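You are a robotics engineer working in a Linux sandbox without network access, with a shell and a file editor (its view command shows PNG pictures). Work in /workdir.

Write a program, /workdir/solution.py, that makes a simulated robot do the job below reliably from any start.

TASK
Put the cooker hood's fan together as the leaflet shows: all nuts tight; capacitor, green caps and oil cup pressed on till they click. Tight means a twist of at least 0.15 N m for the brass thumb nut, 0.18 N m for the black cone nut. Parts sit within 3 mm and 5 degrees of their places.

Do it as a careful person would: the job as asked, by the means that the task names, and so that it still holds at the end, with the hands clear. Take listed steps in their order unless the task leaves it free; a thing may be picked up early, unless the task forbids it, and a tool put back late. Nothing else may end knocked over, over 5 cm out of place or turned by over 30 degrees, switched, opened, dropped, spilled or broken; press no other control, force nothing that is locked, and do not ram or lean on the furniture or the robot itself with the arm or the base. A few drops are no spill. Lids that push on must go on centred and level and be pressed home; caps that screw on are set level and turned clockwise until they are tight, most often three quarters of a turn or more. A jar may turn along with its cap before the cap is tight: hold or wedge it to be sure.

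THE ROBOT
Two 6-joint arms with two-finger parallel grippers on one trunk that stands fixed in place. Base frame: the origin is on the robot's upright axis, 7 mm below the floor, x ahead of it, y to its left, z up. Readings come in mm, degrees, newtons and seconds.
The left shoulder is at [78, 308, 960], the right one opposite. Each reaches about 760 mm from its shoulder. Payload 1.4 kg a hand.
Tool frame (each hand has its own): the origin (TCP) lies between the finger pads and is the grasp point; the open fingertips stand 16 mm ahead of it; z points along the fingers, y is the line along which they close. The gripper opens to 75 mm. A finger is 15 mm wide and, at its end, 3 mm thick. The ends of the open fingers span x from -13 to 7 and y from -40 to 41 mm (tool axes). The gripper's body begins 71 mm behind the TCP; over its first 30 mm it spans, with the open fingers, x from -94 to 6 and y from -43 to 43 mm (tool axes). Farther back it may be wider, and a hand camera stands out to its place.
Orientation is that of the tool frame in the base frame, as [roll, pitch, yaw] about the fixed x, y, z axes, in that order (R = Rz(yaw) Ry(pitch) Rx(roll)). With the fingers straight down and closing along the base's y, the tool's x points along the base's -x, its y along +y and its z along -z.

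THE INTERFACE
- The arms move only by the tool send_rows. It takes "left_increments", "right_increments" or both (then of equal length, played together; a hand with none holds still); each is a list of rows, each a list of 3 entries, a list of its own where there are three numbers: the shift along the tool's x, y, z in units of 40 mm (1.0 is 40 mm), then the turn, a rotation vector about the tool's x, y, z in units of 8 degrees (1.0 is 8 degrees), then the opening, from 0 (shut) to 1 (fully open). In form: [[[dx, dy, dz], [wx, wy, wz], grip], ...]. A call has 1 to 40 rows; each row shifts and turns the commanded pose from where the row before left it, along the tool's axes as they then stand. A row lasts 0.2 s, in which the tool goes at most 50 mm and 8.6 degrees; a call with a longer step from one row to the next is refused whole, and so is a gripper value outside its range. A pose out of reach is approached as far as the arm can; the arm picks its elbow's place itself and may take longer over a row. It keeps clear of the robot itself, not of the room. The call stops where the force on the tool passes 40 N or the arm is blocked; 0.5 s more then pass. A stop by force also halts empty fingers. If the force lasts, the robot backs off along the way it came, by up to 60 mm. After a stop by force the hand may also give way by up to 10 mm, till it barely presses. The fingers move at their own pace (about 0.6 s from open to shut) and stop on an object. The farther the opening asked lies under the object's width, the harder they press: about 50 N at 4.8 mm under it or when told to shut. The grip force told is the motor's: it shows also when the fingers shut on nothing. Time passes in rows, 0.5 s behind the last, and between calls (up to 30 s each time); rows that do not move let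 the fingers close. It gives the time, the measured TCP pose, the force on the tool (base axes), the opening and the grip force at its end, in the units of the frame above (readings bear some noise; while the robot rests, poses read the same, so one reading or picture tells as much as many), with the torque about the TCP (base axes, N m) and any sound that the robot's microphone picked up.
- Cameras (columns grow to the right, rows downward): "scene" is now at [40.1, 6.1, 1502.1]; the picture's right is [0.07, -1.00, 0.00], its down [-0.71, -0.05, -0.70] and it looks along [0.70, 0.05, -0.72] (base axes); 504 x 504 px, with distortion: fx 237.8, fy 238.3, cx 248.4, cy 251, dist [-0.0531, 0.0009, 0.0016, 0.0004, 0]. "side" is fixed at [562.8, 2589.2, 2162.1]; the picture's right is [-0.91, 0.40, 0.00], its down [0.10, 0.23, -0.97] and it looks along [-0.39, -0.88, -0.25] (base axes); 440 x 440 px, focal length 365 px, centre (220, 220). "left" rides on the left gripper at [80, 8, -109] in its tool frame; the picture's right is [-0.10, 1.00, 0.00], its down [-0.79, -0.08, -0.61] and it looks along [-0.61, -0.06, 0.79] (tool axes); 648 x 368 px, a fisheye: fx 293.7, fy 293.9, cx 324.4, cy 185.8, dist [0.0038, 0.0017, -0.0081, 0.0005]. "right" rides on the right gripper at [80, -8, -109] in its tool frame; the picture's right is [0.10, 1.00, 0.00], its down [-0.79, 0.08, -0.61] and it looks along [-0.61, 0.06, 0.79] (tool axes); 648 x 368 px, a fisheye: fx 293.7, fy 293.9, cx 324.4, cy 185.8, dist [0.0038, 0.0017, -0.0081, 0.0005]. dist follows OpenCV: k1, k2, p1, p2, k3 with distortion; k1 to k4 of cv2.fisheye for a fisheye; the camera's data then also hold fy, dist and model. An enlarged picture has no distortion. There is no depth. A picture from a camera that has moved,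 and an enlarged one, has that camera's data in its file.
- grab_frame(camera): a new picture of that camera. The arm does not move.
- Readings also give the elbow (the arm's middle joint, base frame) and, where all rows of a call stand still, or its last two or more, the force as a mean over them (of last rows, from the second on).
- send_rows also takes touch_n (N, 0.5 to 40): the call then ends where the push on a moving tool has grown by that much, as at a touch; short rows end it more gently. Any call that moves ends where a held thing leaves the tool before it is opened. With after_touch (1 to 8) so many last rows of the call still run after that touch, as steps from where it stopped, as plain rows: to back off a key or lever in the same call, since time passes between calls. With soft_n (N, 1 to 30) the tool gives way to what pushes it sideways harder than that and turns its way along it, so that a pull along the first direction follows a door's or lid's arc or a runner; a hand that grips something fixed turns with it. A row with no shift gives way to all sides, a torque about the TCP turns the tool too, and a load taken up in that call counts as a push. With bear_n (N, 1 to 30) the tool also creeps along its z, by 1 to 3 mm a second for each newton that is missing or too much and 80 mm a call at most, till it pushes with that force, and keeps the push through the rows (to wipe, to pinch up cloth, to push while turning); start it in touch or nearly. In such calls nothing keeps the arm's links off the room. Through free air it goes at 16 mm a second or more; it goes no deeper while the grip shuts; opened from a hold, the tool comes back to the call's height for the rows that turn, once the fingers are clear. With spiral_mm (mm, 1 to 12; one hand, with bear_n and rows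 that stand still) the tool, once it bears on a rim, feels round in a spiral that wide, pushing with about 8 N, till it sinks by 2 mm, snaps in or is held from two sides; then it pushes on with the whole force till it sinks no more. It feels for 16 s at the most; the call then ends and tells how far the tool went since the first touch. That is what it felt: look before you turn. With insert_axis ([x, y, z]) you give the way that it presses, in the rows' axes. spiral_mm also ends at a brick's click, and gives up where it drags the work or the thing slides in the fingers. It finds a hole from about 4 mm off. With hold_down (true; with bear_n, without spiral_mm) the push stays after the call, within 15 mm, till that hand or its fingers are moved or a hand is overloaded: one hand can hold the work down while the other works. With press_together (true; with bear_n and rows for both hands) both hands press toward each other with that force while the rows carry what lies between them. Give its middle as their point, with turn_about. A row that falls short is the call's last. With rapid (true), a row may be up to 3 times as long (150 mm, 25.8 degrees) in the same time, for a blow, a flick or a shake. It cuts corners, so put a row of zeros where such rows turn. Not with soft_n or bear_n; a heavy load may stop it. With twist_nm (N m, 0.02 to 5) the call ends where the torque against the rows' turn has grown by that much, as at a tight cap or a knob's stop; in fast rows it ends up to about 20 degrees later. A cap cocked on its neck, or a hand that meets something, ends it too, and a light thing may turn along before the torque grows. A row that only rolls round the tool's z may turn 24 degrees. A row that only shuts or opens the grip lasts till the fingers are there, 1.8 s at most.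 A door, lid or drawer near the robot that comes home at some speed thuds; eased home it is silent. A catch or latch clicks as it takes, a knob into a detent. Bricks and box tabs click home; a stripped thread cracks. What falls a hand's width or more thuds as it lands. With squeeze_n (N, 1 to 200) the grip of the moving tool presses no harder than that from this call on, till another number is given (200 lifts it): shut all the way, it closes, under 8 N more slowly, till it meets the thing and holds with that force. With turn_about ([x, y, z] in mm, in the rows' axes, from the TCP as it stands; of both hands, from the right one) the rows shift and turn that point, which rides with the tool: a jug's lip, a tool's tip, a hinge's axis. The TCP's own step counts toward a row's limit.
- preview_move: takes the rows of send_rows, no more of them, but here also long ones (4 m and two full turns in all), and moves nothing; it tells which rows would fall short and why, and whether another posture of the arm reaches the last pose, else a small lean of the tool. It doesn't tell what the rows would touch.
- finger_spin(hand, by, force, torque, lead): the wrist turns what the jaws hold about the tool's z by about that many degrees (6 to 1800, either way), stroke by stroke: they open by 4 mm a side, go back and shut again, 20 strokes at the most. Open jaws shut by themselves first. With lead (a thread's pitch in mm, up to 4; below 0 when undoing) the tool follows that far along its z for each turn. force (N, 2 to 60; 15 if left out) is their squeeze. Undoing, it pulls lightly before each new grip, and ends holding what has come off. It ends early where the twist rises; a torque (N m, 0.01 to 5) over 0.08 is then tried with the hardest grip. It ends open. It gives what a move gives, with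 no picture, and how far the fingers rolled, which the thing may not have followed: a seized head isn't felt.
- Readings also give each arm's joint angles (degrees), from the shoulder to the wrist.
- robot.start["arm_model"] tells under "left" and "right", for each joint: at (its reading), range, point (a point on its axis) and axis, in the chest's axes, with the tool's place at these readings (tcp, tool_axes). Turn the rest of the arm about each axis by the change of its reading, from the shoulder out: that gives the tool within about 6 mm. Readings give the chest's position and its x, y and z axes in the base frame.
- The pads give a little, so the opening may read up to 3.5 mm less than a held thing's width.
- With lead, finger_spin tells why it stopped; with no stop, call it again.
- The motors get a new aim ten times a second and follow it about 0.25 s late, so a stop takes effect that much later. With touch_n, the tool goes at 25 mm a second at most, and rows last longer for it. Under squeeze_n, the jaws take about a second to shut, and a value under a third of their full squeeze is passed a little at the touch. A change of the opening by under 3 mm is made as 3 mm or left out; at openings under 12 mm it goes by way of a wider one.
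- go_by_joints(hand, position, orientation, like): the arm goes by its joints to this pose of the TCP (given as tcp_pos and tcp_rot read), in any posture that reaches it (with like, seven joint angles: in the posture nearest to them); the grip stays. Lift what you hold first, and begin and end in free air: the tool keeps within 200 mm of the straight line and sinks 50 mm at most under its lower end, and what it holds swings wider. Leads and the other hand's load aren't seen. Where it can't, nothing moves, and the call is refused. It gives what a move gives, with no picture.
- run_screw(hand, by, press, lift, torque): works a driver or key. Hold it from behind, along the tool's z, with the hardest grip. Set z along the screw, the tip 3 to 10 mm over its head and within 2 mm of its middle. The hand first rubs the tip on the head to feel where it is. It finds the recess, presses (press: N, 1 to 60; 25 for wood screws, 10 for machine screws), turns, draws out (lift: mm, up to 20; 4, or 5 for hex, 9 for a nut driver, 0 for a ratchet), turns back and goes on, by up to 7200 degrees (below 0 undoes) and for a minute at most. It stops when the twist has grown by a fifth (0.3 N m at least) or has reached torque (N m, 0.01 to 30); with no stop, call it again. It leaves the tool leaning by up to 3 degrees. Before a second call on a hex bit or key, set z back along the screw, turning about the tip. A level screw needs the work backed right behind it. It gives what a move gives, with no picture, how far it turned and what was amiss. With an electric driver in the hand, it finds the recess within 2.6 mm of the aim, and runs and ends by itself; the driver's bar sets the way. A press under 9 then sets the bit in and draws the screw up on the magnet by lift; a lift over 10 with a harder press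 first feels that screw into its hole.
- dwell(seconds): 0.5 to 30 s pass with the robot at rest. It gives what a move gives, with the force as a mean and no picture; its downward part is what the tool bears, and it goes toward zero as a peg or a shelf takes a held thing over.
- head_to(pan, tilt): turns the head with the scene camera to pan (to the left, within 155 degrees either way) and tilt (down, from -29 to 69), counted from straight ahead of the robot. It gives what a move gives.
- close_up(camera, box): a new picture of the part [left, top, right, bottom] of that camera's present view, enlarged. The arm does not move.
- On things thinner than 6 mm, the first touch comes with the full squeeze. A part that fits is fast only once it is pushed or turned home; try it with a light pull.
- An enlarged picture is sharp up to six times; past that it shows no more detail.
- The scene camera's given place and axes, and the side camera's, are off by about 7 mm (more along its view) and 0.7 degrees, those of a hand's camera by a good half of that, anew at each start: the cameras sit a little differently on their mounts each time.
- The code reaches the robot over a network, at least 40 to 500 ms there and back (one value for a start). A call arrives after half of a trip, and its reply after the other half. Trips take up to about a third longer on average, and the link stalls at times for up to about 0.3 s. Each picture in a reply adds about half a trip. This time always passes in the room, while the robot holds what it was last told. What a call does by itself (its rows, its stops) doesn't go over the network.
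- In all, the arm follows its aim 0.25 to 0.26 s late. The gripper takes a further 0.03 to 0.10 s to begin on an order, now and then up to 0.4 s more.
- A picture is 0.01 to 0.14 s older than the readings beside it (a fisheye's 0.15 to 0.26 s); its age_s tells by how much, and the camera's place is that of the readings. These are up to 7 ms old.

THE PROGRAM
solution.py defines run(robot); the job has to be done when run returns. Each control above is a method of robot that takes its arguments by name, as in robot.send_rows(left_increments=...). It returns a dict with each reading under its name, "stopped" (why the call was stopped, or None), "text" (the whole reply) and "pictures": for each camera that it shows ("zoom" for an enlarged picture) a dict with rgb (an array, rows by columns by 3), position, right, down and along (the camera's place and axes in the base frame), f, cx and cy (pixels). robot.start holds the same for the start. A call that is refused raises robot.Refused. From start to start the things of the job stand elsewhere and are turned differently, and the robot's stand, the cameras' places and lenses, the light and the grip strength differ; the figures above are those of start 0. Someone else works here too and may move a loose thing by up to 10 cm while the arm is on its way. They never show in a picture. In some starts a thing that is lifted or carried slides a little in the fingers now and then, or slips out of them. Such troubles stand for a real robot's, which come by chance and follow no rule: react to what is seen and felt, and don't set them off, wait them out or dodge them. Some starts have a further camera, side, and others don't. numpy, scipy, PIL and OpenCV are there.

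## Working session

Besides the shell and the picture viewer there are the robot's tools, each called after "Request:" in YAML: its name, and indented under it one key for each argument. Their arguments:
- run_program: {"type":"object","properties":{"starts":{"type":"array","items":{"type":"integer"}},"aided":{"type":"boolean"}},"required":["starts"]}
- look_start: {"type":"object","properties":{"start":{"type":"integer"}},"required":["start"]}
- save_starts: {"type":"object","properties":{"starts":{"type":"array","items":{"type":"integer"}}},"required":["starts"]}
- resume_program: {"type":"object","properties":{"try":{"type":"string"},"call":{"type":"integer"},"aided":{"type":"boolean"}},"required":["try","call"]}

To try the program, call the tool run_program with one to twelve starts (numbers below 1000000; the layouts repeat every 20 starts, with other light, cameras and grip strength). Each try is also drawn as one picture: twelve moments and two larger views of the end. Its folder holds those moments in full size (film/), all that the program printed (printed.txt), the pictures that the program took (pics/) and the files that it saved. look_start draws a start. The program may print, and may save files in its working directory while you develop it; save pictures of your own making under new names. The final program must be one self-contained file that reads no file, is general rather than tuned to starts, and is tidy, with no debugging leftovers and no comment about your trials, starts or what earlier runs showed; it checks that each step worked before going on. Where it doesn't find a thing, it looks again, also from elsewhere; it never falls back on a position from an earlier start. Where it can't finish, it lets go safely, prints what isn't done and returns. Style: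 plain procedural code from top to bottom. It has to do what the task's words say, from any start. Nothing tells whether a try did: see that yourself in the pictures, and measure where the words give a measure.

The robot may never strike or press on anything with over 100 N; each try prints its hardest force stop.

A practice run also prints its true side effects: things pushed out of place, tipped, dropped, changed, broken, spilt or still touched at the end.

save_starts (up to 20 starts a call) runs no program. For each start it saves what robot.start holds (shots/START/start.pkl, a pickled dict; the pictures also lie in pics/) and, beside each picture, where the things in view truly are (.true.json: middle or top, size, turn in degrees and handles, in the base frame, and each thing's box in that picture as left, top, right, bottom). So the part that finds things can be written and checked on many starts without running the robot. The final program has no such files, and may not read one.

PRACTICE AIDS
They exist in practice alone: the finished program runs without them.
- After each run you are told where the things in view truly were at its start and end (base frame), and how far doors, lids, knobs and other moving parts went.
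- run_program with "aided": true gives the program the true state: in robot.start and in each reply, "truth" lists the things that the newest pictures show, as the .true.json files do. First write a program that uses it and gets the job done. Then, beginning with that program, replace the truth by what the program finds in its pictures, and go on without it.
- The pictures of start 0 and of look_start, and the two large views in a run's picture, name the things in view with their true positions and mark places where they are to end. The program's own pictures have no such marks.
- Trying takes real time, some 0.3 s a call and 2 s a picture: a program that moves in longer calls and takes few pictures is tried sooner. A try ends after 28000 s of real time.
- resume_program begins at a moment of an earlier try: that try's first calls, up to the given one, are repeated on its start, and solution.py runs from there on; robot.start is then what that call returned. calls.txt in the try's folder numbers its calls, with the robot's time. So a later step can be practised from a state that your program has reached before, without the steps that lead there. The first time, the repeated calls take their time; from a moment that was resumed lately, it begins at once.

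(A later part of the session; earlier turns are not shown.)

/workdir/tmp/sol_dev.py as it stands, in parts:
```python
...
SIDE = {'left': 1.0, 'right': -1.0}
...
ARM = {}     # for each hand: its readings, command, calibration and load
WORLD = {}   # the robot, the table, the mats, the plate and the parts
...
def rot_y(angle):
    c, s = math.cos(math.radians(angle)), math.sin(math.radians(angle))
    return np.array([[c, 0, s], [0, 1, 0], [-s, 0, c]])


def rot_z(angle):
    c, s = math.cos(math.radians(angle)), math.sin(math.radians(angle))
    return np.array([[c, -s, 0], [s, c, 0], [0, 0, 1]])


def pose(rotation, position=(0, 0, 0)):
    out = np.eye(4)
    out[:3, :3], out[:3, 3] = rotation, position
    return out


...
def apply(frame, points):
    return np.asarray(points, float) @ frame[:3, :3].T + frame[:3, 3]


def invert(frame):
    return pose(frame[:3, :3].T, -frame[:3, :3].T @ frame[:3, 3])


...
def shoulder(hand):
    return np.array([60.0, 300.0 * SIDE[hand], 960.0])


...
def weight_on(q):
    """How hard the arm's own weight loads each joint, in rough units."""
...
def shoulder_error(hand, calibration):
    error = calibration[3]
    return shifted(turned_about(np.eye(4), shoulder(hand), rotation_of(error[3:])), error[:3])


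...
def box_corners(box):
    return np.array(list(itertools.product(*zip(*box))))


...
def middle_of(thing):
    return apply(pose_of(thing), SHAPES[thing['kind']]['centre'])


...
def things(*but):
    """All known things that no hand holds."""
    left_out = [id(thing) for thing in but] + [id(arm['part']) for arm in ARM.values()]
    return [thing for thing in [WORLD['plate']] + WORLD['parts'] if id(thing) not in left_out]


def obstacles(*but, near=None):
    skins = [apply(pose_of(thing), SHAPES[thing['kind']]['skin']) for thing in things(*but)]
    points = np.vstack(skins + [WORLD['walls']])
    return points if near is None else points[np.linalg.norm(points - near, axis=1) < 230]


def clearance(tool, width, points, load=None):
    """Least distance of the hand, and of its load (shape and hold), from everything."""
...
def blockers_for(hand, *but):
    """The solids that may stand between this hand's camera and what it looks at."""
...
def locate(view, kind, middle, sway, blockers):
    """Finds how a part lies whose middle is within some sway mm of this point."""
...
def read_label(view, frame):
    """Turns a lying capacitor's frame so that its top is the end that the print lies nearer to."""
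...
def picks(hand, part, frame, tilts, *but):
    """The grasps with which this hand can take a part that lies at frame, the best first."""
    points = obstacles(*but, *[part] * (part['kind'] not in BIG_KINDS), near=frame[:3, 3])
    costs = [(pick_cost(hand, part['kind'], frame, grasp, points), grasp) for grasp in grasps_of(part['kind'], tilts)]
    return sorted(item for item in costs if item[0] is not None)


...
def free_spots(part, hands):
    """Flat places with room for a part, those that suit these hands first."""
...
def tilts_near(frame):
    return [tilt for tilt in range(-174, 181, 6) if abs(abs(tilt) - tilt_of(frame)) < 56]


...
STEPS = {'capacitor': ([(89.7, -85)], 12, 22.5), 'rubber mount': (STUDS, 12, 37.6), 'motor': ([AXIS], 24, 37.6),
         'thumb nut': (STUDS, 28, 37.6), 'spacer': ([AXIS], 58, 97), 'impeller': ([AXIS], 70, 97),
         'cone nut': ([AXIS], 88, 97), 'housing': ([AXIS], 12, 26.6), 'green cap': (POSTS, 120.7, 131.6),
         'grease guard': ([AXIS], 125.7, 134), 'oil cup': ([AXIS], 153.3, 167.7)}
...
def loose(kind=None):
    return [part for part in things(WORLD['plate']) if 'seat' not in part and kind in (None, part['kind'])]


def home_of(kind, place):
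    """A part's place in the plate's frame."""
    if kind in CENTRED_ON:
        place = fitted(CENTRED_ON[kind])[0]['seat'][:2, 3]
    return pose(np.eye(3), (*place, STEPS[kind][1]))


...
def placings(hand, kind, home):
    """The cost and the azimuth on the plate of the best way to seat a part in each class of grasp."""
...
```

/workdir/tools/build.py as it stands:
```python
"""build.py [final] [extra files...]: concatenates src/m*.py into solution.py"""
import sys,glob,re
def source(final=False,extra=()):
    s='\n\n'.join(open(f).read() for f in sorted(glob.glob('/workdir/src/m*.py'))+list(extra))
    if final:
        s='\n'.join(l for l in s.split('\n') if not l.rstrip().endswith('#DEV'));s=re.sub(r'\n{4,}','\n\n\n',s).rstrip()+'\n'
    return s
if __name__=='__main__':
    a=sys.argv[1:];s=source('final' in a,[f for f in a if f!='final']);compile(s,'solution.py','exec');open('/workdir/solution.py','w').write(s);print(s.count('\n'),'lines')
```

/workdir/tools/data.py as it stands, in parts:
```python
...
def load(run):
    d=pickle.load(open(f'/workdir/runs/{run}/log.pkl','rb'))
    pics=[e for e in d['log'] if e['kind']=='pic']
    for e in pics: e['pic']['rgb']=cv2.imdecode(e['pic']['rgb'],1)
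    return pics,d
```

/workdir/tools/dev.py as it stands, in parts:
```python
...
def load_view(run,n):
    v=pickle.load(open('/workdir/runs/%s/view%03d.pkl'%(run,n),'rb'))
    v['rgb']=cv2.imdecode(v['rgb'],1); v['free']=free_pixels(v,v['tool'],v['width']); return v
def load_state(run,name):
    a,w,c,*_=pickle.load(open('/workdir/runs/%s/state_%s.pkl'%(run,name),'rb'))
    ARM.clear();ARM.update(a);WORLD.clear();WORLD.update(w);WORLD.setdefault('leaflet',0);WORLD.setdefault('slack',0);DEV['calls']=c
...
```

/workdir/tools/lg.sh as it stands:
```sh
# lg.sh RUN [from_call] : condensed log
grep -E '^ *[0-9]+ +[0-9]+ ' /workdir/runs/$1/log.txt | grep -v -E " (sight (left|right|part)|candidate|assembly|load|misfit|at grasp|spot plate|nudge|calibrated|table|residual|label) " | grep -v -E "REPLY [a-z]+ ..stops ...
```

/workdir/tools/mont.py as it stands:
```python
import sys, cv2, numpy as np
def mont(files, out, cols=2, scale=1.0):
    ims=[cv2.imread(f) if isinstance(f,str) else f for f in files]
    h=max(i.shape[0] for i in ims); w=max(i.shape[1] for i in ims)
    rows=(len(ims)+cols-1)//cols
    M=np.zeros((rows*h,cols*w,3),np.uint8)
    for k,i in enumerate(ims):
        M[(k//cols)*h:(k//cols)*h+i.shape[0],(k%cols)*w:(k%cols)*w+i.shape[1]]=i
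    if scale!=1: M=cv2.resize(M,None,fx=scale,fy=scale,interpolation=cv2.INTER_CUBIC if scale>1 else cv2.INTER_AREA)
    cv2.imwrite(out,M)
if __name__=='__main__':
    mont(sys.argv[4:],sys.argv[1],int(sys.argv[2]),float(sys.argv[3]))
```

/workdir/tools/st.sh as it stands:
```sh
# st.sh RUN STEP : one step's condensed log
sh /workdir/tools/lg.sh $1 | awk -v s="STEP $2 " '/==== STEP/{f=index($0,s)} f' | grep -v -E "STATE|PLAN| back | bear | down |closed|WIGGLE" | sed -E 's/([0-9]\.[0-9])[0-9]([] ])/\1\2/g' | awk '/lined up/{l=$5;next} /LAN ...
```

```bash
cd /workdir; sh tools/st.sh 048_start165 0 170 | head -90
```

```text
110 ==== STEP 0 capacitor
112 inspect capacitor right 47 0.7 88.2 [-1.7 -0.5 0.2]
112 PICK right capacitor (90, -96, 0) [308.0 -193.0 745.6]
122 SET DOWN right [443.3 -244.7 752.3 ] 90.0
129 inspect capacitor right 52 0.9 89.9 [0.9 -0.9 -2.1]
129 PICK right capacitor (90, -84, 0) [442.4 -246.0 750.7]
142 SET DOWN right [443.3 -244.7 752.3 ] 90.0
149 inspect capacitor right 57 0.8 88.3 [-0.0 -0.5 -1.3]
149 PICK right capacitor (90, -78, 0) [442.9 -244.8 750.8]
161 SET DOWN right [443.3 -244.7 752.3 ] 90.0
168 inspect capacitor right 62 0.8 88.1 [-1.1 -1.4 -0.9]
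168 PICK right capacitor (90, -78, 0) [440.4 -247.1 750.9]
179 SET DOWN right [443.3 -244.7 752.3 ] 90.0
186 inspect capacitor right 67 0.8 89.1 [-2.3 1.2 -1.6 ]
186 PICK right capacitor (90, -84, 0) [439.7 -244.7 750.9]
194 SET DOWN right [443.3 -244.7 752.3 ] 90.0
201 inspect capacitor right 72 0.9 88.4 [-0.1 -0.8 -1.0]
201 PICK right capacitor (90, -78, 0) [442.0 -246.7 751.0]
212 SET DOWN right [443.3 -244.7 752.3 ] 90.0
219 inspect capacitor right 77 0.9 88.5 [-0.2 -0.3 -1.5]
219 PICK right capacitor (90, -78, 0) [442.5 -246.5 750.9]
230 SET DOWN right [443.3 -244.7 752.3 ] 90.0
237 inspect capacitor right 82 0.7 88.8 [0.4 1.8 -1.3]
237 PICK right capacitor (90, -78, 0) [442.1 -244.3 751.1]
248 SET DOWN right [443.3 -244.7 752.3 ] 90.0
255 inspect capacitor right 87 0.9 88.7 [-0.0 -1.0 -0.7]
255 PICK right capacitor (90, -78, 0) [442.4 -246.3 751.6]
266 SET DOWN right [443.3 -244.7 752.3 ] 90.0
275 inspect capacitor right 92 0.9 88.7 [-0.2 -0.3 -2.8]
275 PICK right capacitor (90, -78, 0) [439.3 -246.2 751.6]
286 SET DOWN right [443.3 -244.7 752.3 ] 90.0
294 inspect capacitor right 97 0.8 88.2 [-0.3 -0.4 -1.3]
294 PICK right capacitor (90, -78, 0) [442.0 -245.9 750.6]
301 SET DOWN right [443.3 -244.7 752.3 ] 90.0
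308 inspect capacitor right 102 0.9 88.6 [-0.0 1.1 -0.7]
308 PICK right capacitor (90, -78, 0) [441.8 -246.5 751.6]
319 SET DOWN right [443.3 -244.7 752.3 ] 90.0
324 Traceback (most recent call last):
```

```bash
cd /workdir; sh tools/st.sh 048_start174 10 170 | head -50
```

```text
876 ==== STEP 10 cone nut
878 inspect cone nut right 267 0.5 0.3 [1.8 2.9 6.2]
878 PICK right cone nut (30, 36, 0) [509.1 -134.8 758.7]
922 LANDED cone nut 279 [-0.0 -0.8 1.3 0.0 -0.5 0. ] [-3. -5.4 2.3] miss 0.4
924 PULLED [0.7 1.5 4.0] [-1.2 -0.5 -5.2]
929 SEAT cone nut 281 0.7 [-0.5 -0.5 95.8] 0.33
929 STROKE left 15 528 320
929 NO PATH right [55.9 60.5 41.6 43.7 98.4 18.2] [-25. -15. 100. 75. 90. 0.]
930 REPLY left ['left hand out of reach, approached as far as the arm can: row 6 (row 6: the arm would meet the other arm; short by 6.0 mm and 1.0 degrees)']
931 BUMP left [35.6 -85.3 -92.8 3.7 -1.4 22.4]
932 REPLY left ['left hand out of reach, approached as far as the arm can: row 1 (row 1: the arm would meet the other arm; short by 3.0 mm and 0.0 degrees)']
935 SEAT cone nut 283 0.7 [-0.6 -0.3 95.8] 0.47
935 STROKE left 15 528 320
935 NO PATH right [55.9 60.5 41.6 43.7 98.4 18.2] [-25. -15. 100. 75. 90. 0.]
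936 REPLY left ['left hand out of reach, approached as far as the arm can: row 1 (row 1: the arm would meet the other arm; short by 26.0 mm and 5.0 degrees)']
937 BUMP left [34.9 -86.1 -95.8 3.6 -1.2 22.6]
938 REPLY left ['left hand out of reach, approached as far as the arm can: row 1 (row 1: the arm would meet the other arm; short by 6.0 mm and 1.0 degrees)']
941 SEAT cone nut 285 0.7 [-0.6 -0.3 95.8] 0.44
941 STROKE left 15 528 320
941 NO PATH right [55.9 60.5 41.6 43.7 98.4 18.2] [-25. -15. 100. 75. 90. 0.]
942 REPLY left ['left hand out of reach, approached as far as the arm can: row 1 (row 1: the arm would meet the other arm; short by 26.0 mm and 5.0 degrees)']
943 BUMP left [34.9 -86.2 -95.8 3.6 -1.2 22.5]
944 REPLY left ['left hand out of reach, approached as far as the arm can: row 1 (row 1: the arm would meet the other arm; short by 6.0 mm and 1.0 degrees)']
947 SEAT cone nut 287 0.7 [-0.6 -0.3 95.8] 0.48
947 STROKE left 15 528 320
947 NO PATH right [55.9 60.5 41.6 43.7 98.4 18.2] [-25. -15. 100. 75. 90. 0.]
948 REPLY left ['left hand out of reach, approached as far as the arm can: row 1 (row 1: the arm would meet the other arm; short by 26.0 mm and 5.0 degrees)']
949 BUMP left [34.9 -86.2 -95.8 3.6 -1.2 22.5]
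950 REPLY left ['left hand out of reach, approached as far as the arm can: row 1 (row 1: the arm would meet the other arm; short by 6.0 mm and 1.0 degrees)']
951 NOT SECURED cone nut
1106 Traceback (most recent call last):
```

```bash
cd /workdir; grep -h PULLED runs/048_*/log.txt | sed -E 's/.*PULLED \[ *([^ ]+) +([^ ]+) +([^] ]+) *\].*/\3/' | sort -n | tr '\n' ' '; echo; grep -E 'PLAN|label' runs/048_start165/log.txt | head -6; cd tools; cat > u60.py <<'EOF'
from dev import *
load_state('048_start165','plate')
part=loose('capacitor')[0]
v=load_view('048_start165',57)
bl=blockers_for('right',part)
f=locate(v,'capacitor',np.array([426,-246,752.]),5,bl)
fr=read_label(v,f['pose']); part['pose']=fr; print(fr)
home=home_of('capacitor',STEPS['capacitor'][0][0])
ways={h:placings(h,'capacitor',home) for h in SIDE}; print(ways)
opt=picks('right',part,fr,tilts_near(fr)); print(opt)
spots=free_spots(part,{'right','left'}); print(spots); print(free_spots(part,{'right'}))
print([(p['kind'],middle_of(p).round()) for p in things()])
EOF
python3 u60.py
```

```text
-0.31 0.08 0.25 0.29 0.33 0.37 0.6 0.71 0.73 0.79 1.03 1.09 1.1 1.14 1.23 1.24 1.24 1.35 1.35 1.35 1.78 1.91 1.95 1.97 2.05 2.08 2.15 2.36 2.36 2.42 2.44 2.58 2.67 3.22 3.28 3.28 3.32 3.38 3.46 3.64 3.64 3.86 4.08 
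 268  112 label [-0.79 -4.09] 0.19
 268  112 PLAN capacitor None {'left': np.float64(11.119098232617157), 'right': 999} 49.57
 298  129 label [-0.4 -3.6] 0.19
 298  129 PLAN capacitor None {'left': np.float64(11.119098232617157), 'right': 999} 52.04
 332  149 label [ 0.09 -3.9 ] 0.19
 332  149 PLAN capacitor None {'left': np.float64(11.119098232617157), 'right': 999} 54.54
 262  110 label [ 0.1 -3.9] 0.19
[[   0.14    0.03   -0.99  442.95]
 [  -0.99   -0.01   -0.14 -244.85]
 [  -0.01    1.      0.03  750.94]
 [   0.      0.      0.      1.  ]]
{'left': {(0, 6, 0): (np.float64(35.54638034664763), 0), (0, 0, 0): (np.float64(34.815612035990306), 0), (0, -12, 0): (np.float64(39.7857616525488), 0), (0, -24, 0): (np.float64(49.68016193466557), 0), (0, -36, 0): (np.float64(62.12029679390906), 0), (0, 12, 0): (np.float64(11.119098232617157), 180), (0, 18, 0): (np.float64(17.543566557704125), 180), (0, 24, 0): (np.float64(24.387323302531215), 180), (0, 30, 0): (np.float64(31.646399340602258), 180), (0, 36, 0): (np.float64(37.182701344840694), 180), (0, 42, 0): (np.float64(41.554478226750255), 180), (0, 48, 0): (np.float64(46.25830227507326), 180), (0, 54, 0): (np.float64(53.21717717529427), 180), (90, 6, 0): (np.float64(15.972769410539033), 270), (90, 0, 0): (np.float64(21.852043400785455), 270)}, 'right': {}}
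[(np.float64(2.62996072360645), (90, -78, 0)), (np.float64(3.433157360640395), (90, -84, 0)), (np.float64(4.236162742947125), (90, -90, 0)), (np.float64(4.529593753038088), (90, -72, 0)), (np.float64(7.039008303320135), (90, -96, 0)), (np.float64(7.3258878541885535), (90, -66, 0)), (np.float64(10.12193774527977), (90, -60, 0)), (np.float64(10.841677575695005), (90, -102, 0)), (np.float64(12.91782915437922), (90, -54, 0)), (np.float64(14.713581300219147), (90, -48, 0)), (np.float64(16.509269055740347), (90, -42, 0)), (np.float64(17.10087366871575), (270, 102, -1)), (np.float64(17.486664089639092), (270, 96, 1)), (np.float64(17.784847685983628), (270, 96, -1)), (np.float64(18.162725504517056), (270, 102, 1)), (np.float64(18.173078910153436), (270, 90, 1)), (np.float64(18.471836043812047), (270, 90, -1)), (np.float64(19.656876449937524), (270, 108, -1)), (np.float64(19.99693334648328), (90, -108, 0)), (np.float64(21.08433931531625), (270, 108, 1)), (np.float64(21.159871978991664), (270, 84, -1)), (np.float64(22.584189132681335), (270, 114, -1)), (np.float64(23.84710332215555), (270, 78, -1)), (np.float64(24.014176787075627), (270, 114, 1)), (np.float64(24.543393769277955), (90, -36, 0)), (np.float64(25.521807930458248), (270, 120, -1)), (np.float64(25.95525186407729), (270, 120, 1)), (np.float64(26.531594239577657), (270, 72, -1)), (np.float64(28.473227256184494), (270, 126, -1)), (np.float64(29.211240904186226), (270, 66, -1)), (np.float64(31.337530428662163), (270, 126, 1)), (np.float64(31.883638268075785), (270, 60, -1)), (np.float64(36.35606583810855), (270, 132, -1)), (np.float64(42.24373401025202), (270, 132, 1)), (np.float64(51.83680645544095), (270, 138, -1))]
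[array([ 426.57, -247.13,  743.3 ]), array([ 479.92, -263.82,  743.3 ]), array([ 471.93, -214.46,  743.3 ]), array([392.09, 279.12, 743.3 ]), array([ 434.55, -296.49,  743.3 ]), array([380.11, 353.16, 743.3 ]), array([ 388.46, -481.22,  733.3 ]), array([ 529.28, -255.84,  743.3 ]), array([ 487.9 , -313.18,  743.3 ]), array([330.75, 345.17, 743.3 ]), array([285.39, 312.51, 743.3 ]), array([347.45, 398.52, 743.3 ]), array([482.82, 344.45, 743.3 ]), array([ 537.26, -305.2 ,  743.3 ])]
[array([ 388.46, -481.22,  733.3 ]), array([ 479.92, -263.82,  743.3 ]), array([ 430.56, -271.81,  743.3 ]), array([ 422.57, -222.45,  743.3 ]), array([ 463.22, -317.17,  743.3 ]), array([ 437.82, -473.23,  733.3 ]), array([ 529.28, -255.84,  743.3 ]), array([ 471.93, -214.46,  743.3 ]), array([ 512.58, -309.19,  743.3 ]), array([ 578.63, -247.85,  743.3 ]), array([ 561.94, -301.2 ,  743.3 ]), array([ 585.89, -449.28,  733.3 ]), array([ 635.25, -441.3 ,  733.3 ]), array([ 702.03, -227.89,  733.3 ])]
[('plate', array([412.,  65., 799.])), ('housing', array([449., 503., 807.])), ('motor', array([ 364., -170.,  780.])), ('impeller', array([ 552., -106.,  764.])), ('grease guard', array([ 668., -332.,  762.])), ('oil cup', array([ 502., -409.,  755.])), ('capacitor', array([ 426., -247.,  751.])), ('cone nut', array([ 339., -294.,  757.])), ('spacer', array([ 404., -355.,  750.])), ('thumb nut', array([243., 434., 751.])), ('thumb nut', array([304., 467., 753.])), ('thumb nut', array([267., 539., 745.])), ('rubber mount', array([282., 388., 749.])), ('rubber mount', array([300., 222., 748.])), ('rubber mount', array([187., 528., 739.])), ('green cap', array([329., 275., 752.])), ('green cap', array([587., 253., 741.])), ('green cap', array([456., 288., 753.]))]
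```

```bash
cd /workdir; sh tools/st.sh 048_start173 7 170 | head -60; cat tools/u10.py
```

```text
750 ==== STEP 7 thumb nut
752 inspect thumb nut left 209 0.0 93.0 [9.1 -6.6 4.0]
760 inspect housing left 213 0.7 0.2 [0.9 0.2 0.0]
762 inspect thumb nut left 214 0.6 89.4 [-2.3 0.6 1.6]
762 PICK left thumb nut (180, 60, 1) [525.7 312.3 767.0]
762 NO PATH left [11.9 29.7 108.6 14.0 116.4 25.9] [14.6 49.5 85.6 38.8 119.5 -93.2]
764 inspect thumb nut left 215 0.5 89.8 [0.9 0.2 -0.1]
764 PICK left thumb nut (180, 60, 1) [526.7 312.5 766.9]
764 NO PATH left [-2.3 40.5 76.7 50.8 83.1 25.8] [14.5 50.0 84.6 39.7 119.5 -93.1]
766 inspect thumb nut left 216 0.5 89.3 [-0.3 -0.0 0.2]
766 PICK left thumb nut (180, 60, 1) [526.3 312.4 767.1]
766 NO PATH left [6.1 25.5 112.0 10.1 109.9 22.2] [14.5 49.5 85.6 38.7 119.5 -93.4]
768 inspect thumb nut left 217 0.5 89.7 [-0.5 0.2 0.5]
768 PICK left thumb nut (180, 66, 1) [525.7 312.7 767.7]
768 NO PATH left [7.5 31.0 93.0 33.1 105.4 26.9] [12.6 48.5 84.1 41.5 113.4 -95.0]
770 inspect thumb nut left 218 0.6 90.0 [2.3 -0.3 -2.6]
778 inspect housing left 222 0.7 0.3 [-0.1 -2.4 0.3]
780 inspect thumb nut left 223 0.6 89.2 [-1.6 -0.7 1.4]
780 PICK left thumb nut (180, 66, 1) [526.3 312.2 767.3 ]
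780 NO PATH left [-8.0 30.0 98.9 29.7 77.9 9.5] [12.7 48.5 84.2 41.1 113.4 -94.6]
782 inspect thumb nut left 224 0.5 89.6 [-0.6 -0.4 0.1]
782 PICK left thumb nut (195, 138, 0) [525.8 311.9 767.5]
797 SET DOWN left [432. 221.8 765.2] 90.0
806 inspect thumb nut left 229 0.6 89.2 [2.5 -2.2 -0.5 ]
806 PICK left thumb nut (165, 54, 0) [432.2 219.6 766.0]
809 REPLY left ['the left forearm leant on something, up to 43 N', 'stops so far: 1', 'stopped in row 4 (left hand): the arm was blocked; the commanded pose is now the me
811 REPLY left ['the left forearm leant on something, up to 13 N', 'stops so far: 1']
812 REPLY left ['the left forearm leant on something, up to 15 N', 'stops so far: 1']
813 REPLY left ['the left forearm leant on something, up to 14 N', 'stops so far: 1']
814 REPLY left ['the left forearm leant on something, up to 13 N', 'stops so far: 1']
815 REPLY left ['the left forearm leant on something, up to 10 N', 'stops so far: 1']
817 inspect housing left 231 0.7 0.3 [1.8 1.8 -0.2]
819 inspect thumb nut left 232 0.5 89.6 [0.5 -2.4 -0.7]
819 PICK left thumb nut (165, 54, 0) [432. 217.3 765.7]
822 REPLY left ['the left forearm leant on something, up to 19 N', 'stops so far: 1']
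823 REPLY left ['the left forearm leant on something, up to 19 N', 'stops so far: 1']
824 REPLY left ['the left forearm leant on something, up to 17 N', 'stops so far: 1']
825 REPLY left ['the left forearm leant on something, up to 15 N', 'stops so far: 1']
826 REPLY left ['the left forearm leant on something, up to 14 N', 'stops so far: 1']
828 REPLY left ['the left forearm leant on something, up to 13 N', 'stops so far: 1']
829 REPLY left ['the left forearm leant on something, up to 15 N', 'stops so far: 1']
830 REPLY left ['the left forearm leant on something, up to 16 N', 'stops so far: 1']
831 REPLY left ['the left forearm leant on something, up to 13 N', 'stops so far: 1']
832 REPLY left ['the left forearm leant on something, up to 12 N', 'stops so far: 1']
834 inspect housing left 235 0.7 0.3 [1.5 -0.8 0.2]
836 inspect thumb nut left 236 0.6 88.8 [0.4 -2.1 0.1]
836 PICK left thumb nut (165, 54, 0) [432.1 218.4 766.5]
839 REPLY left ['the left forearm leant on something, up to 32 N', 'stops so far: 2', 'stopped in row 8 (left hand): the arm was blocked (forearm on something outside); t
841 REPLY left ['the left forearm leant on something, up to 13 N', 'stops so far: 2']
842 REPLY left ['the left forearm leant on something, up to 13 N', 'stops so far: 2']
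843 REPLY left ['the left forearm leant on something, up to 10 N', 'stops so far: 2']
844 REPLY left ['the left forearm leant on something, up to 10 N', 'stops so far: 2']
845 REPLY left ['the left forearm leant on something, up to 9 N', 'stops so far: 2']
847 inspect housing left 238 0.7 0.2 [1.3 -0.4 -0.6]
849 inspect thumb nut left 239 0.5 89.9 [1.5 -2.5 -0.7]
849 PICK left thumb nut (165, 54, 0) [432.9 218.0 765.6]
850 REPLY left ['the left forearm leant on something, up to 28 N', 'stops so far: 3', 'stopped in row 17 (left hand): the arm was blocked (forearm on something outside); 
851 BUMP left [2.9 0.1 -6.0 -0.1 0.1 0.1]
852 Traceback (most recent call last):
"""dry run of the planner, no robot"""
from dev import *
import dev
def fake_pick(hand,part,grasp):
    tool=picking_pose(part['kind'],part['pose'],grasp);ARM[hand]['opening']=ARM[hand]['width']=open_width(part['kind'],grasp)
    ok=travel(hand,joints_for(hand,shifted(tool,28*UP)));ARM[hand].update(part=part,hold=invert(tool)@part['pose']);OUT.append('%s%s%s%s'%(hand[0],grasp[1],'e'*is_endwise(part['kind'],grasp),'' if ok else '!'));return True
def fake_set(hand,frame):
    ok=travel(hand,joints_for(hand,shifted(frame@invert(ARM[hand]['hold']),22*UP),-3));p=ARM[hand]['part'];ARM[hand]['part']=None
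    t=round(tilt_of(frame)/90);R=(swing(frame[:3,2],UP*(1-t)) if t!=1 else swing(frame[:3,2],frame[:3,2]*(1,1,0)))@frame[:3,:3];c=SHAPES[p['kind']]['centre'];m=apply(frame,c)
    m[2]=levels_near(m,1)[0]+resting_height(p['kind'],R);p['pose']=pose(R,m-R@c);OUT.append('v%d%s'%(tilt_of(frame),'' if ok else '!'))
def fake_put(hand,seat):
    p=ARM[hand]['part'];q=joints_for(hand,over(seat,approach_height(p['kind'],seat))@invert(ARM[hand]['hold']),-3);ok=q is not None and travel(hand,q);ARM[hand]['part']=None;p['seat']=seat;p['home']=True;OUT.append(';' if ok else '!;');return True
def fake_follow(hand,path):ARM[hand]['q']=path[-1];return True
def fake_pull(handle,shift):
    g=handle_grasp(handle,shift)
    if g is None:OUT.append('nopull');return False
    f=plate_track(handle,shift)[-1];OUT.append('PULL %s h%d t%d %s %.0f'%(g[0][0],apply(g[1],PAD)[2]-WORLD['table'],180-tilt_of(g[1]),shift[:2].round(),difference(f,WORLD['plate']['pose'])[5]));WORLD['plate']['pose']=f;return True
dev.pick=fake_pick;dev.set_down=fake_set;dev.put_on=fake_put;dev.follow=fake_follow;dev.inspect=lambda p:True;dev.pull_plate=fake_pull;dev.note=lambda *a:None
for s in map(int,sys.argv[1:]):
    load_state('023_start%d'%s,'stock');OUT=[];t=time.time()
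    W=WORLD;W['table']-=1.8;W['bench']=shifted(W['bench'],-1.8*UP);W['mats']=[(shifted(f,-1.8*UP),c) for f,c in W['mats']]
    for p in [W['plate']]+W['parts']:p['pose']=shifted(p['pose'],-1.8*UP)
    try:
        bring_plate()
        for k,(places,_,_) in ({} if os.environ.get('PULL') else STEPS).items():
            OUT.append(k.split()[-1][:5].upper())
            for pl in places:
                h,p,g=fetch_and_put_on(k,pl)
                if k in SCREWED:p['goal']=p['seat'];h,t_,a=widest_stroke(p);OUT.append('S%s%d/%d'%(h[0],t_,a[0]-a[-1]))
    except RuntimeError as e:OUT.append(str(e))
    print(s,WORLD['plate']['pose'][:2,3].round(),'%.0fs'%(time.time()-t),' '.join(OUT),flush=True)
```

```bash
cd /workdir; sed -n 85,192p src/m1_geometry.py; grep -c 'leant' runs/0{34,38,45,48}_*/log.txt | grep -v ':0'; grep -c 'NO PATH' runs/0{38,45,48}_*/log.txt | grep -v ':0'; grep -h 'leant' runs/0{34,38,45,48}_*/log.txt | sed -E 's/.*the (left|right) (.*) leant.*/\2/' | sort | uniq -c
```

```text
# -------------------------------------------------------------- kinematics

JOINT_LOW = np.array([-100.0, -60, 41, -83, 10, -112])
JOINT_HIGH = np.array([100.0, 110, 160, 83.5, 170, 112])
FINGERS_DOWN = np.diag([-1.0, 1.0, -1.0])
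WRIST_TO_TCP = np.array([44.0, 0.0, 166.3])
CAMERA_MOUNT = {'left': pose(rot_z(95.585) @ rot_x(-37.728), [80.65, 6.7, -110.1]),
                'right': pose(rot_z(84.376) @ rot_x(-37.735), [79.27, -7.57, -110.3])}

# A calibration has four rows: the joints' zeros, their sag under the arm's weight,
# the error of the camera's mount and the error of the shoulder's place.
CALIBRATION_GUESS = np.array([[0, 0.4, 0.3, -1.4, 0, 0], [0, 0.3, 0, 0.3, -0.43, 0], [0] * 6, [0, 0, 0, 0, -1, 0]])
CALIBRATION_SIGMA = np.array([[1.2, 1.2, 1.2, 2.5, 2.5, 2.5], [0.3] * 6,
                              [3, 3, 10, 0.3, 0.3, 0.3], [6, 6, 6, 0.8, 0.8, 0.8]])


def shoulder(hand):
    return np.array([60.0, 300.0 * SIDE[hand], 960.0])


def forward(hand, q):
    """The tool's pose as the robot reckons it from these joint angles."""
    side = SIDE[hand]
    wrist = rot_y(q[1] + q[2] + q[3] - 180)
    tool = wrist @ rot_x(side * (q[4] - 90)) @ rot_z(side * q[5]) @ FINGERS_DOWN
    place = (rot_y(q[1])[:, 2] * 264 + rot_y(q[1] + q[2] - 90) @ (245, 0, 60)
             - wrist[:, 2] * 74 + tool @ WRIST_TO_TCP + (20, 0, 0))
    slew = rot_z(-side * q[0])
    return pose(slew @ tool, slew @ place + shoulder(hand))


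def inverse(hand, frame):
    """The inverse of forward, or None where the arm is too short."""
    side = SIDE[hand]
    wrist = frame[:3, 3] - frame[:3, :3] @ WRIST_TO_TCP - shoulder(hand)
    slew = heading(wrist)
    m = rot_z(-slew) @ frame[:3, :3] @ FINGERS_DOWN
    pitch = math.atan2(m[0, 2], m[2, 2])
    out = length(wrist[:2]) + 74 * math.sin(pitch) - 20
    high = wrist[2] + 74 * math.cos(pitch)
    forearm = math.hypot(245, 60)
    cosine = (out ** 2 + high ** 2 - 264 ** 2 - forearm ** 2) / (2 * 264 * forearm)
    if abs(cosine) > 1:
        return None
    elbow = math.acos(cosine)
    upper = math.atan2(out, high) - math.atan2(forearm * math.sin(elbow), 264 + forearm * cosine)
    lower = elbow + math.atan2(60, 245)
    roll = math.atan2(-m[1, 2], math.hypot(m[1, 0], m[1, 1]))
    angles = np.degrees([0, upper, lower, pitch + math.pi - upper - lower,
                         math.pi / 2 + side * roll, side * math.atan2(m[1, 0], m[1, 1])])
    angles[0] = -side * slew
    return angles


def weight_on(q):
    """How hard the arm's own weight loads each joint, in rough units."""
    pitch, roll = math.radians(q[1] + q[2] + q[3] - 180), math.radians(q[4] - 90)
    upper, lower = math.sin(math.radians(q[1])), math.sin(math.radians(q[1] + q[2] - 13.76))
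    wrist = -math.sin(pitch) * math.cos(roll)
    return np.array([0, upper + 0.6 * lower + 0.15 * wrist, lower + 0.25 * wrist, wrist,
                     math.sin(roll) * math.cos(pitch), 0])


def shoulder_error(hand, calibration):
    error = calibration[3]
    return shifted(turned_about(np.eye(4), shoulder(hand), rotation_of(error[3:])), error[:3])


def true_tool(hand, calibration, q):
    """Where the tool really is when the joints read q."""
    angles = q + calibration[0] + calibration[1] * weight_on(q)
    return shoulder_error(hand, calibration) @ forward(hand, angles)


def camera_mount(hand, calibration):
    return CAMERA_MOUNT[hand] @ offset_pose(calibration[2])


def tool_at(hand, q):
    return true_tool(hand, ARM[hand]['calibration'], q)


def tool_now(hand):
    return tool_at(hand, ARM[hand]['q'])


def joints_for(hand, frame, room=0.0):
    """The readings at which the tool really is at frame, or None if out of reach."""
    calibration = ARM[hand]['calibration']
    q = inverse(hand, invert(shoulder_error(hand, calibration)) @ frame)
    if q is None:
        return None
    q = q - calibration[0]
    q = q - calibration[1] * weight_on(q)
    return q if room_in_joints(q) >= room else None


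def room_in_joints(q):
    return min((q - JOINT_LOW).min(), (JOINT_HIGH - q).min())


def jacobian(hand, q, point):
    """Shift and turn, per degree of each joint, of a point given in the tool's frame."""
    frames = [forward(hand, q + step) @ pose(np.eye(3), point)
              for step in np.vstack([np.zeros(6), 0.05 * np.eye(6)])]
    return np.array([difference(frame, frames[0]) for frame in frames[1:]]).T / 0.05
runs/038_start124/log.txt:6
runs/045_start145/log.txt:1
runs/048_start173/log.txt:23
runs/045_start148/log.txt:2
runs/048_start173/log.txt:5
runs/048_start174/log.txt:4
     30 forearm
```

View /workdir/runs/048_start173/film.png

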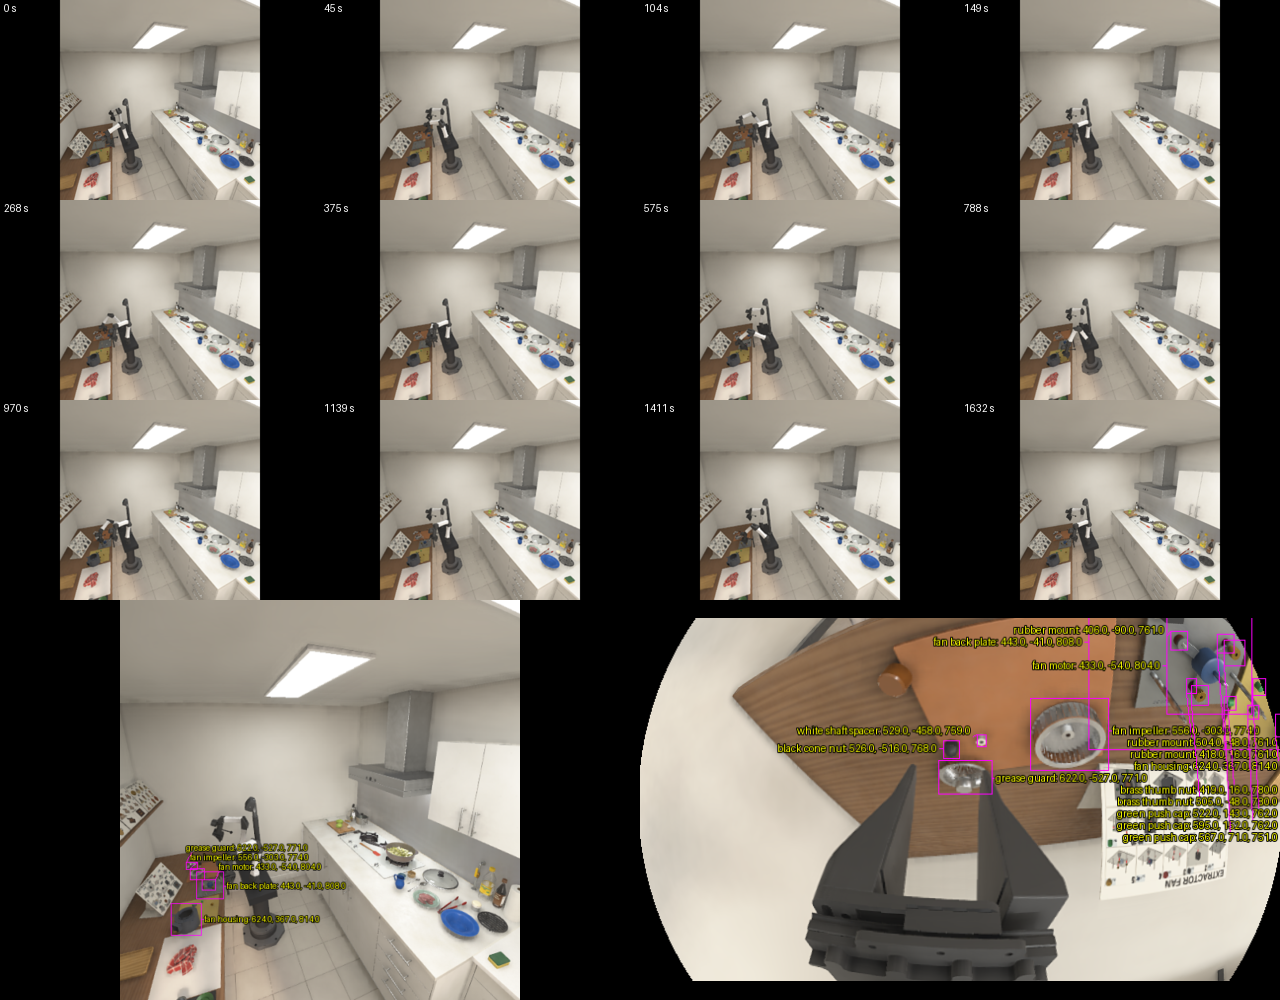

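```bash
cd /workdir/tools; grep -B3 -A2 leant ../runs/038_start124/log.txt | cut -c1-200 | head -30; grep -B4 -A4 leant ../runs/045_start145/log.txt | cut -c1-220; grep -E '^ *[0-9]+ +(80[6-9]|81[0-5]|839|840|850) ' ../runs/048_start173/log.txt | cut -c1-260
```

```text
 199  107 closed green cap 13.9 16
 199  108 load 48 0.72 [-0.41 -0.2   0.34 -0.72  0.16  0.64]
 201  109 SET DOWN left [379.71 440.36 765.4 ] 103.0
 206  110 REPLY left ['the left forearm leant on something, up to 8 N']
 206  111 load 49 0.79 [-0.19 -0.08  0.39 -0.37  0.22  0.33]
 208  112 REPLY left ['the left forearm leant on something, up to 14 N']
 209  113 REPLY left ['the left forearm leant on something, up to 4 N']
 209  113 nudge [ 0.   0.2  0.  -0.2 -0.   0. ] [ 0.01  0.03 -0.06  0.06  0.03  0.  ]
 210  114 REPLY left ['the left forearm leant on something, up to 5 N']
 210  114 nudge [ 0.    0.22  0.   -0.18 -0.    0.  ] [-0.01 -0.01  0.01 -0.09  0.    0.  ]
 210  114 down 1.44
 211  115 REPLY left ['the left forearm leant on something, up to 5 N']
 213  116 REPLY left ['the left forearm leant on something, up to 4 N']
 213  116 PULL right [   6.67 -103.28   38.69] 48.0 [-84.36 -35.2    0.  ] [-85.78 -29.08   0.     0.     0.     3.6 ]
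 224  119 assembly 50 0.7 [-0.52  0.43  0.67 -0.12  0.04  0.19]
RuntimeError: there is no room to set the capacitor down

 236  119 SET DOWN right [ 309.87 -188.85  748.8 ] 91.26
 240  121 load 51 0.96 [ 0.    0.03 -0.1   0.06 -0.02 -0.02]
 242  122 REPLY right ['the right forearm leant on something, up to 5 N']
 245  124 down 4.38
1531  806 inspect thumb nut left 229 0.6 89.28 [ 2.52 -2.28 -0.5 ]
1531  806 PLAN thumb nut (np.float64(59.44399783273534), 'left', (165, 54, 0), -45) {'left': np.float64(6.673622597554351), 'right': np.float64(3.315844548078582)} 175.88
1531  806 PICK left thumb nut (165, 54, 0) [432.22 219.62 766.07]
1536  808 sight part 230 0.71 [-0.77  0.13  0.54 -0.83  0.39 -0.4 ]
1537  809 REPLY left ['the left forearm leant on something, up to 43 N', 'stops so far: 1', 'stopped in row 4 (left hand): the arm was blocked; the commanded pose is now the measured one']
1540  811 REPLY left ['the left forearm leant on something, up to 13 N', 'stops so far: 1']
1541  812 REPLY left ['the left forearm leant on something, up to 15 N', 'stops so far: 1']
1543  813 REPLY left ['the left forearm leant on something, up to 14 N', 'stops so far: 1']
1545  814 REPLY left ['the left forearm leant on something, up to 13 N', 'stops so far: 1']
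1547  815 REPLY left ['the left forearm leant on something, up to 10 N', 'stops so far: 1']
1600  839 REPLY left ['the left forearm leant on something, up to 32 N', 'stops so far: 2', 'stopped in row 8 (left hand): the arm was blocked (forearm on something outside); the commanded pose is now the measured one']
1626  850 REPLY left ['the left forearm leant on something, up to 28 N', 'stops so far: 3', 'stopped in row 17 (left hand): the arm was blocked (forearm on something outside); the commanded pose is now the measured one']
```

```bash
cd /workdir/tools; cat > u61.py <<'EOF'
from dev import *
def links(hand,q):
    c=ARM[hand]['calibration']; a=q+c[0]+c[1]*weight_on(q); S=shoulder_error(hand,c)@pose(rot_z(-SIDE[hand]*a[0]),shoulder(hand))
    elbow=rot_y(a[1])[:,2]*264+(20,0,0)
    j4=elbow+rot_y(a[1]+a[2]-90)@(245,0,60)
    j5=j4-rot_y(a[1]+a[2]+a[3]-180)[:,2]*74
    return S@pose(rot_y(a[1]+a[2]-90),j4), S@pose(rot_y(a[1]+a[2]+a[3]-180),j5)
for run,st,n in (('048_start173','6',230),('038_start124','stock',49),('045_start145','plate',51)):
    load_state(run,st); v=load_view(run,n); h=v['hand']; q=v['q']
    F4,F5=links(h,q); pts=obstacles()
    print(run,q,'tcp',v['tool'][:3,3],'z',v['tool'][:3,2],'j4',F4[:3,3],'j5',F5[:3,3],'table',WORLD['table'], 'edge',WORLD['edge'],apply(invert(WORLD['bench']),F4[:3,3]))
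    for name,F in (('j4',F4),('j5',F5)):
        d=np.linalg.norm(pts-F[:3,3],axis=1); i=d.argmin(); print('  ',name,d[i].round(),pts[i],apply(invert(F),pts[i]))
    print('  clear',clearance(v['tool'],v['width'],pts))
EOF
python3 u61.py
```

```text
048_start173 [-9.23 50.23 88.96 50.1  53.6  49.48] tcp [439.93 237.74 803.16] z [-0.05 -0.61 -0.79] j4 [484.39 370.45 983.53] j5 [470.3  368.34 910.91] table 744.132209566011 edge -246.04614389918441 [-113.76  424.14  239.4 ]
   j4 128.0 [530.68 373.27 863.92] [120.24  -5.62 -44.35]
   j5 77.0 [530.68 373.27 863.92] [ 68.25  -5.62 -34.48]
  clear 5.747649846432466
038_start124 [ -4.2   53.03  84.11  64.85 117.78 -49.64] tcp [389.51 433.04 800.75] z [-0.37  0.44 -0.82] j4 [502.41 335.25 980.55] j5 [474.71 333.23 911.96] table 744.021107355979 edge -223.51343418758267 [ 27.43 115.69 236.53]
   j4 107.0 [515.16 316.96 875.62] [ 83.6  -19.43 -64.35]
   j5 56.0 [513.33 316.05 874.62] [ 48.45 -20.2  -20.63]
  clear 17.712495913474356
045_start145 [ 42.96  43.5  104.72  56.77 105.39 -30.21] tcp [ 292.5  -177.3   782.15] z [-0.09 -0.47 -0.88] j4 [338.11 -40.62 974.68] j5 [316.88 -61.4  906.91] table 736.5026978116804 edge -208.77533842243392 [-112.01 -101.99  238.18]
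   j4 120.0 [392.88 -32.   868.1 ] [115.18 -29.79 -16.72]
   j5 90.0 [392.07 -32.4  867.1 ] [ 84.62 -29.53  -6.74]
  clear 2.507144521887085
```

```bash
cd /workdir/tools; cat > u62.py <<'EOF'
from dev import *
ims=[]
for s in (0,3,7):
    st=pickle.load(open('/workdir/shots/%d/start.pkl'%s,'rb'))
    p=st['pictures']['scene']; im=cv2.resize(p['rgb'][...,::-1],None,fx=4,fy=4,interpolation=cv2.INTER_CUBIC)
    im=np.uint8(255*(im/255.)**0.6)
    A=np.array([p['right'],p['down'],p['along']])
    for hand in SIDE:
        a=np.delete(np.array(st[hand+'_joint angles']),2); S=pose(rot_z(-SIDE[hand]*a[0]),shoulder(hand))
        j4=rot_y(a[1])[:,2]*264+(20,0,0)+rot_y(a[1]+a[2]-90)@(245,0,60); R=rot_y(a[1]+a[2]+a[3]-180)
        F=S@pose(R,j4-R[:,2]*74)
        C=box_corners(((-35,-34,-32),(92,34,105)))
        def px(P):
            c=(apply(F,P)-p['position'])@A.T; u=c[...,:2]/c[...,2:]; r2=(u*u).sum(-1,keepdims=True); return ((u*(1+p['dist'][0]*r2)*p['f']+(p['cx'],p['cy']))*4).astype(int)
        for u,v in itertools.combinations(C,2):
            if np.count_nonzero(u-v)==1: cv2.line(im,tuple(px(u)),tuple(px(v)),(255,0,255),1)
        c=px(np.array([20.,0,30])); ims.append(cv2.getRectSubPix(im,(420,420),(float(c[0]),float(c[1]))))
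cv2.imwrite('/workdir/tmp/m.jpg',np.vstack([np.hstack(ims[::2]),np.hstack(ims[1::2])]))
EOF
python3 u62.py
```

```text
(no output)
```

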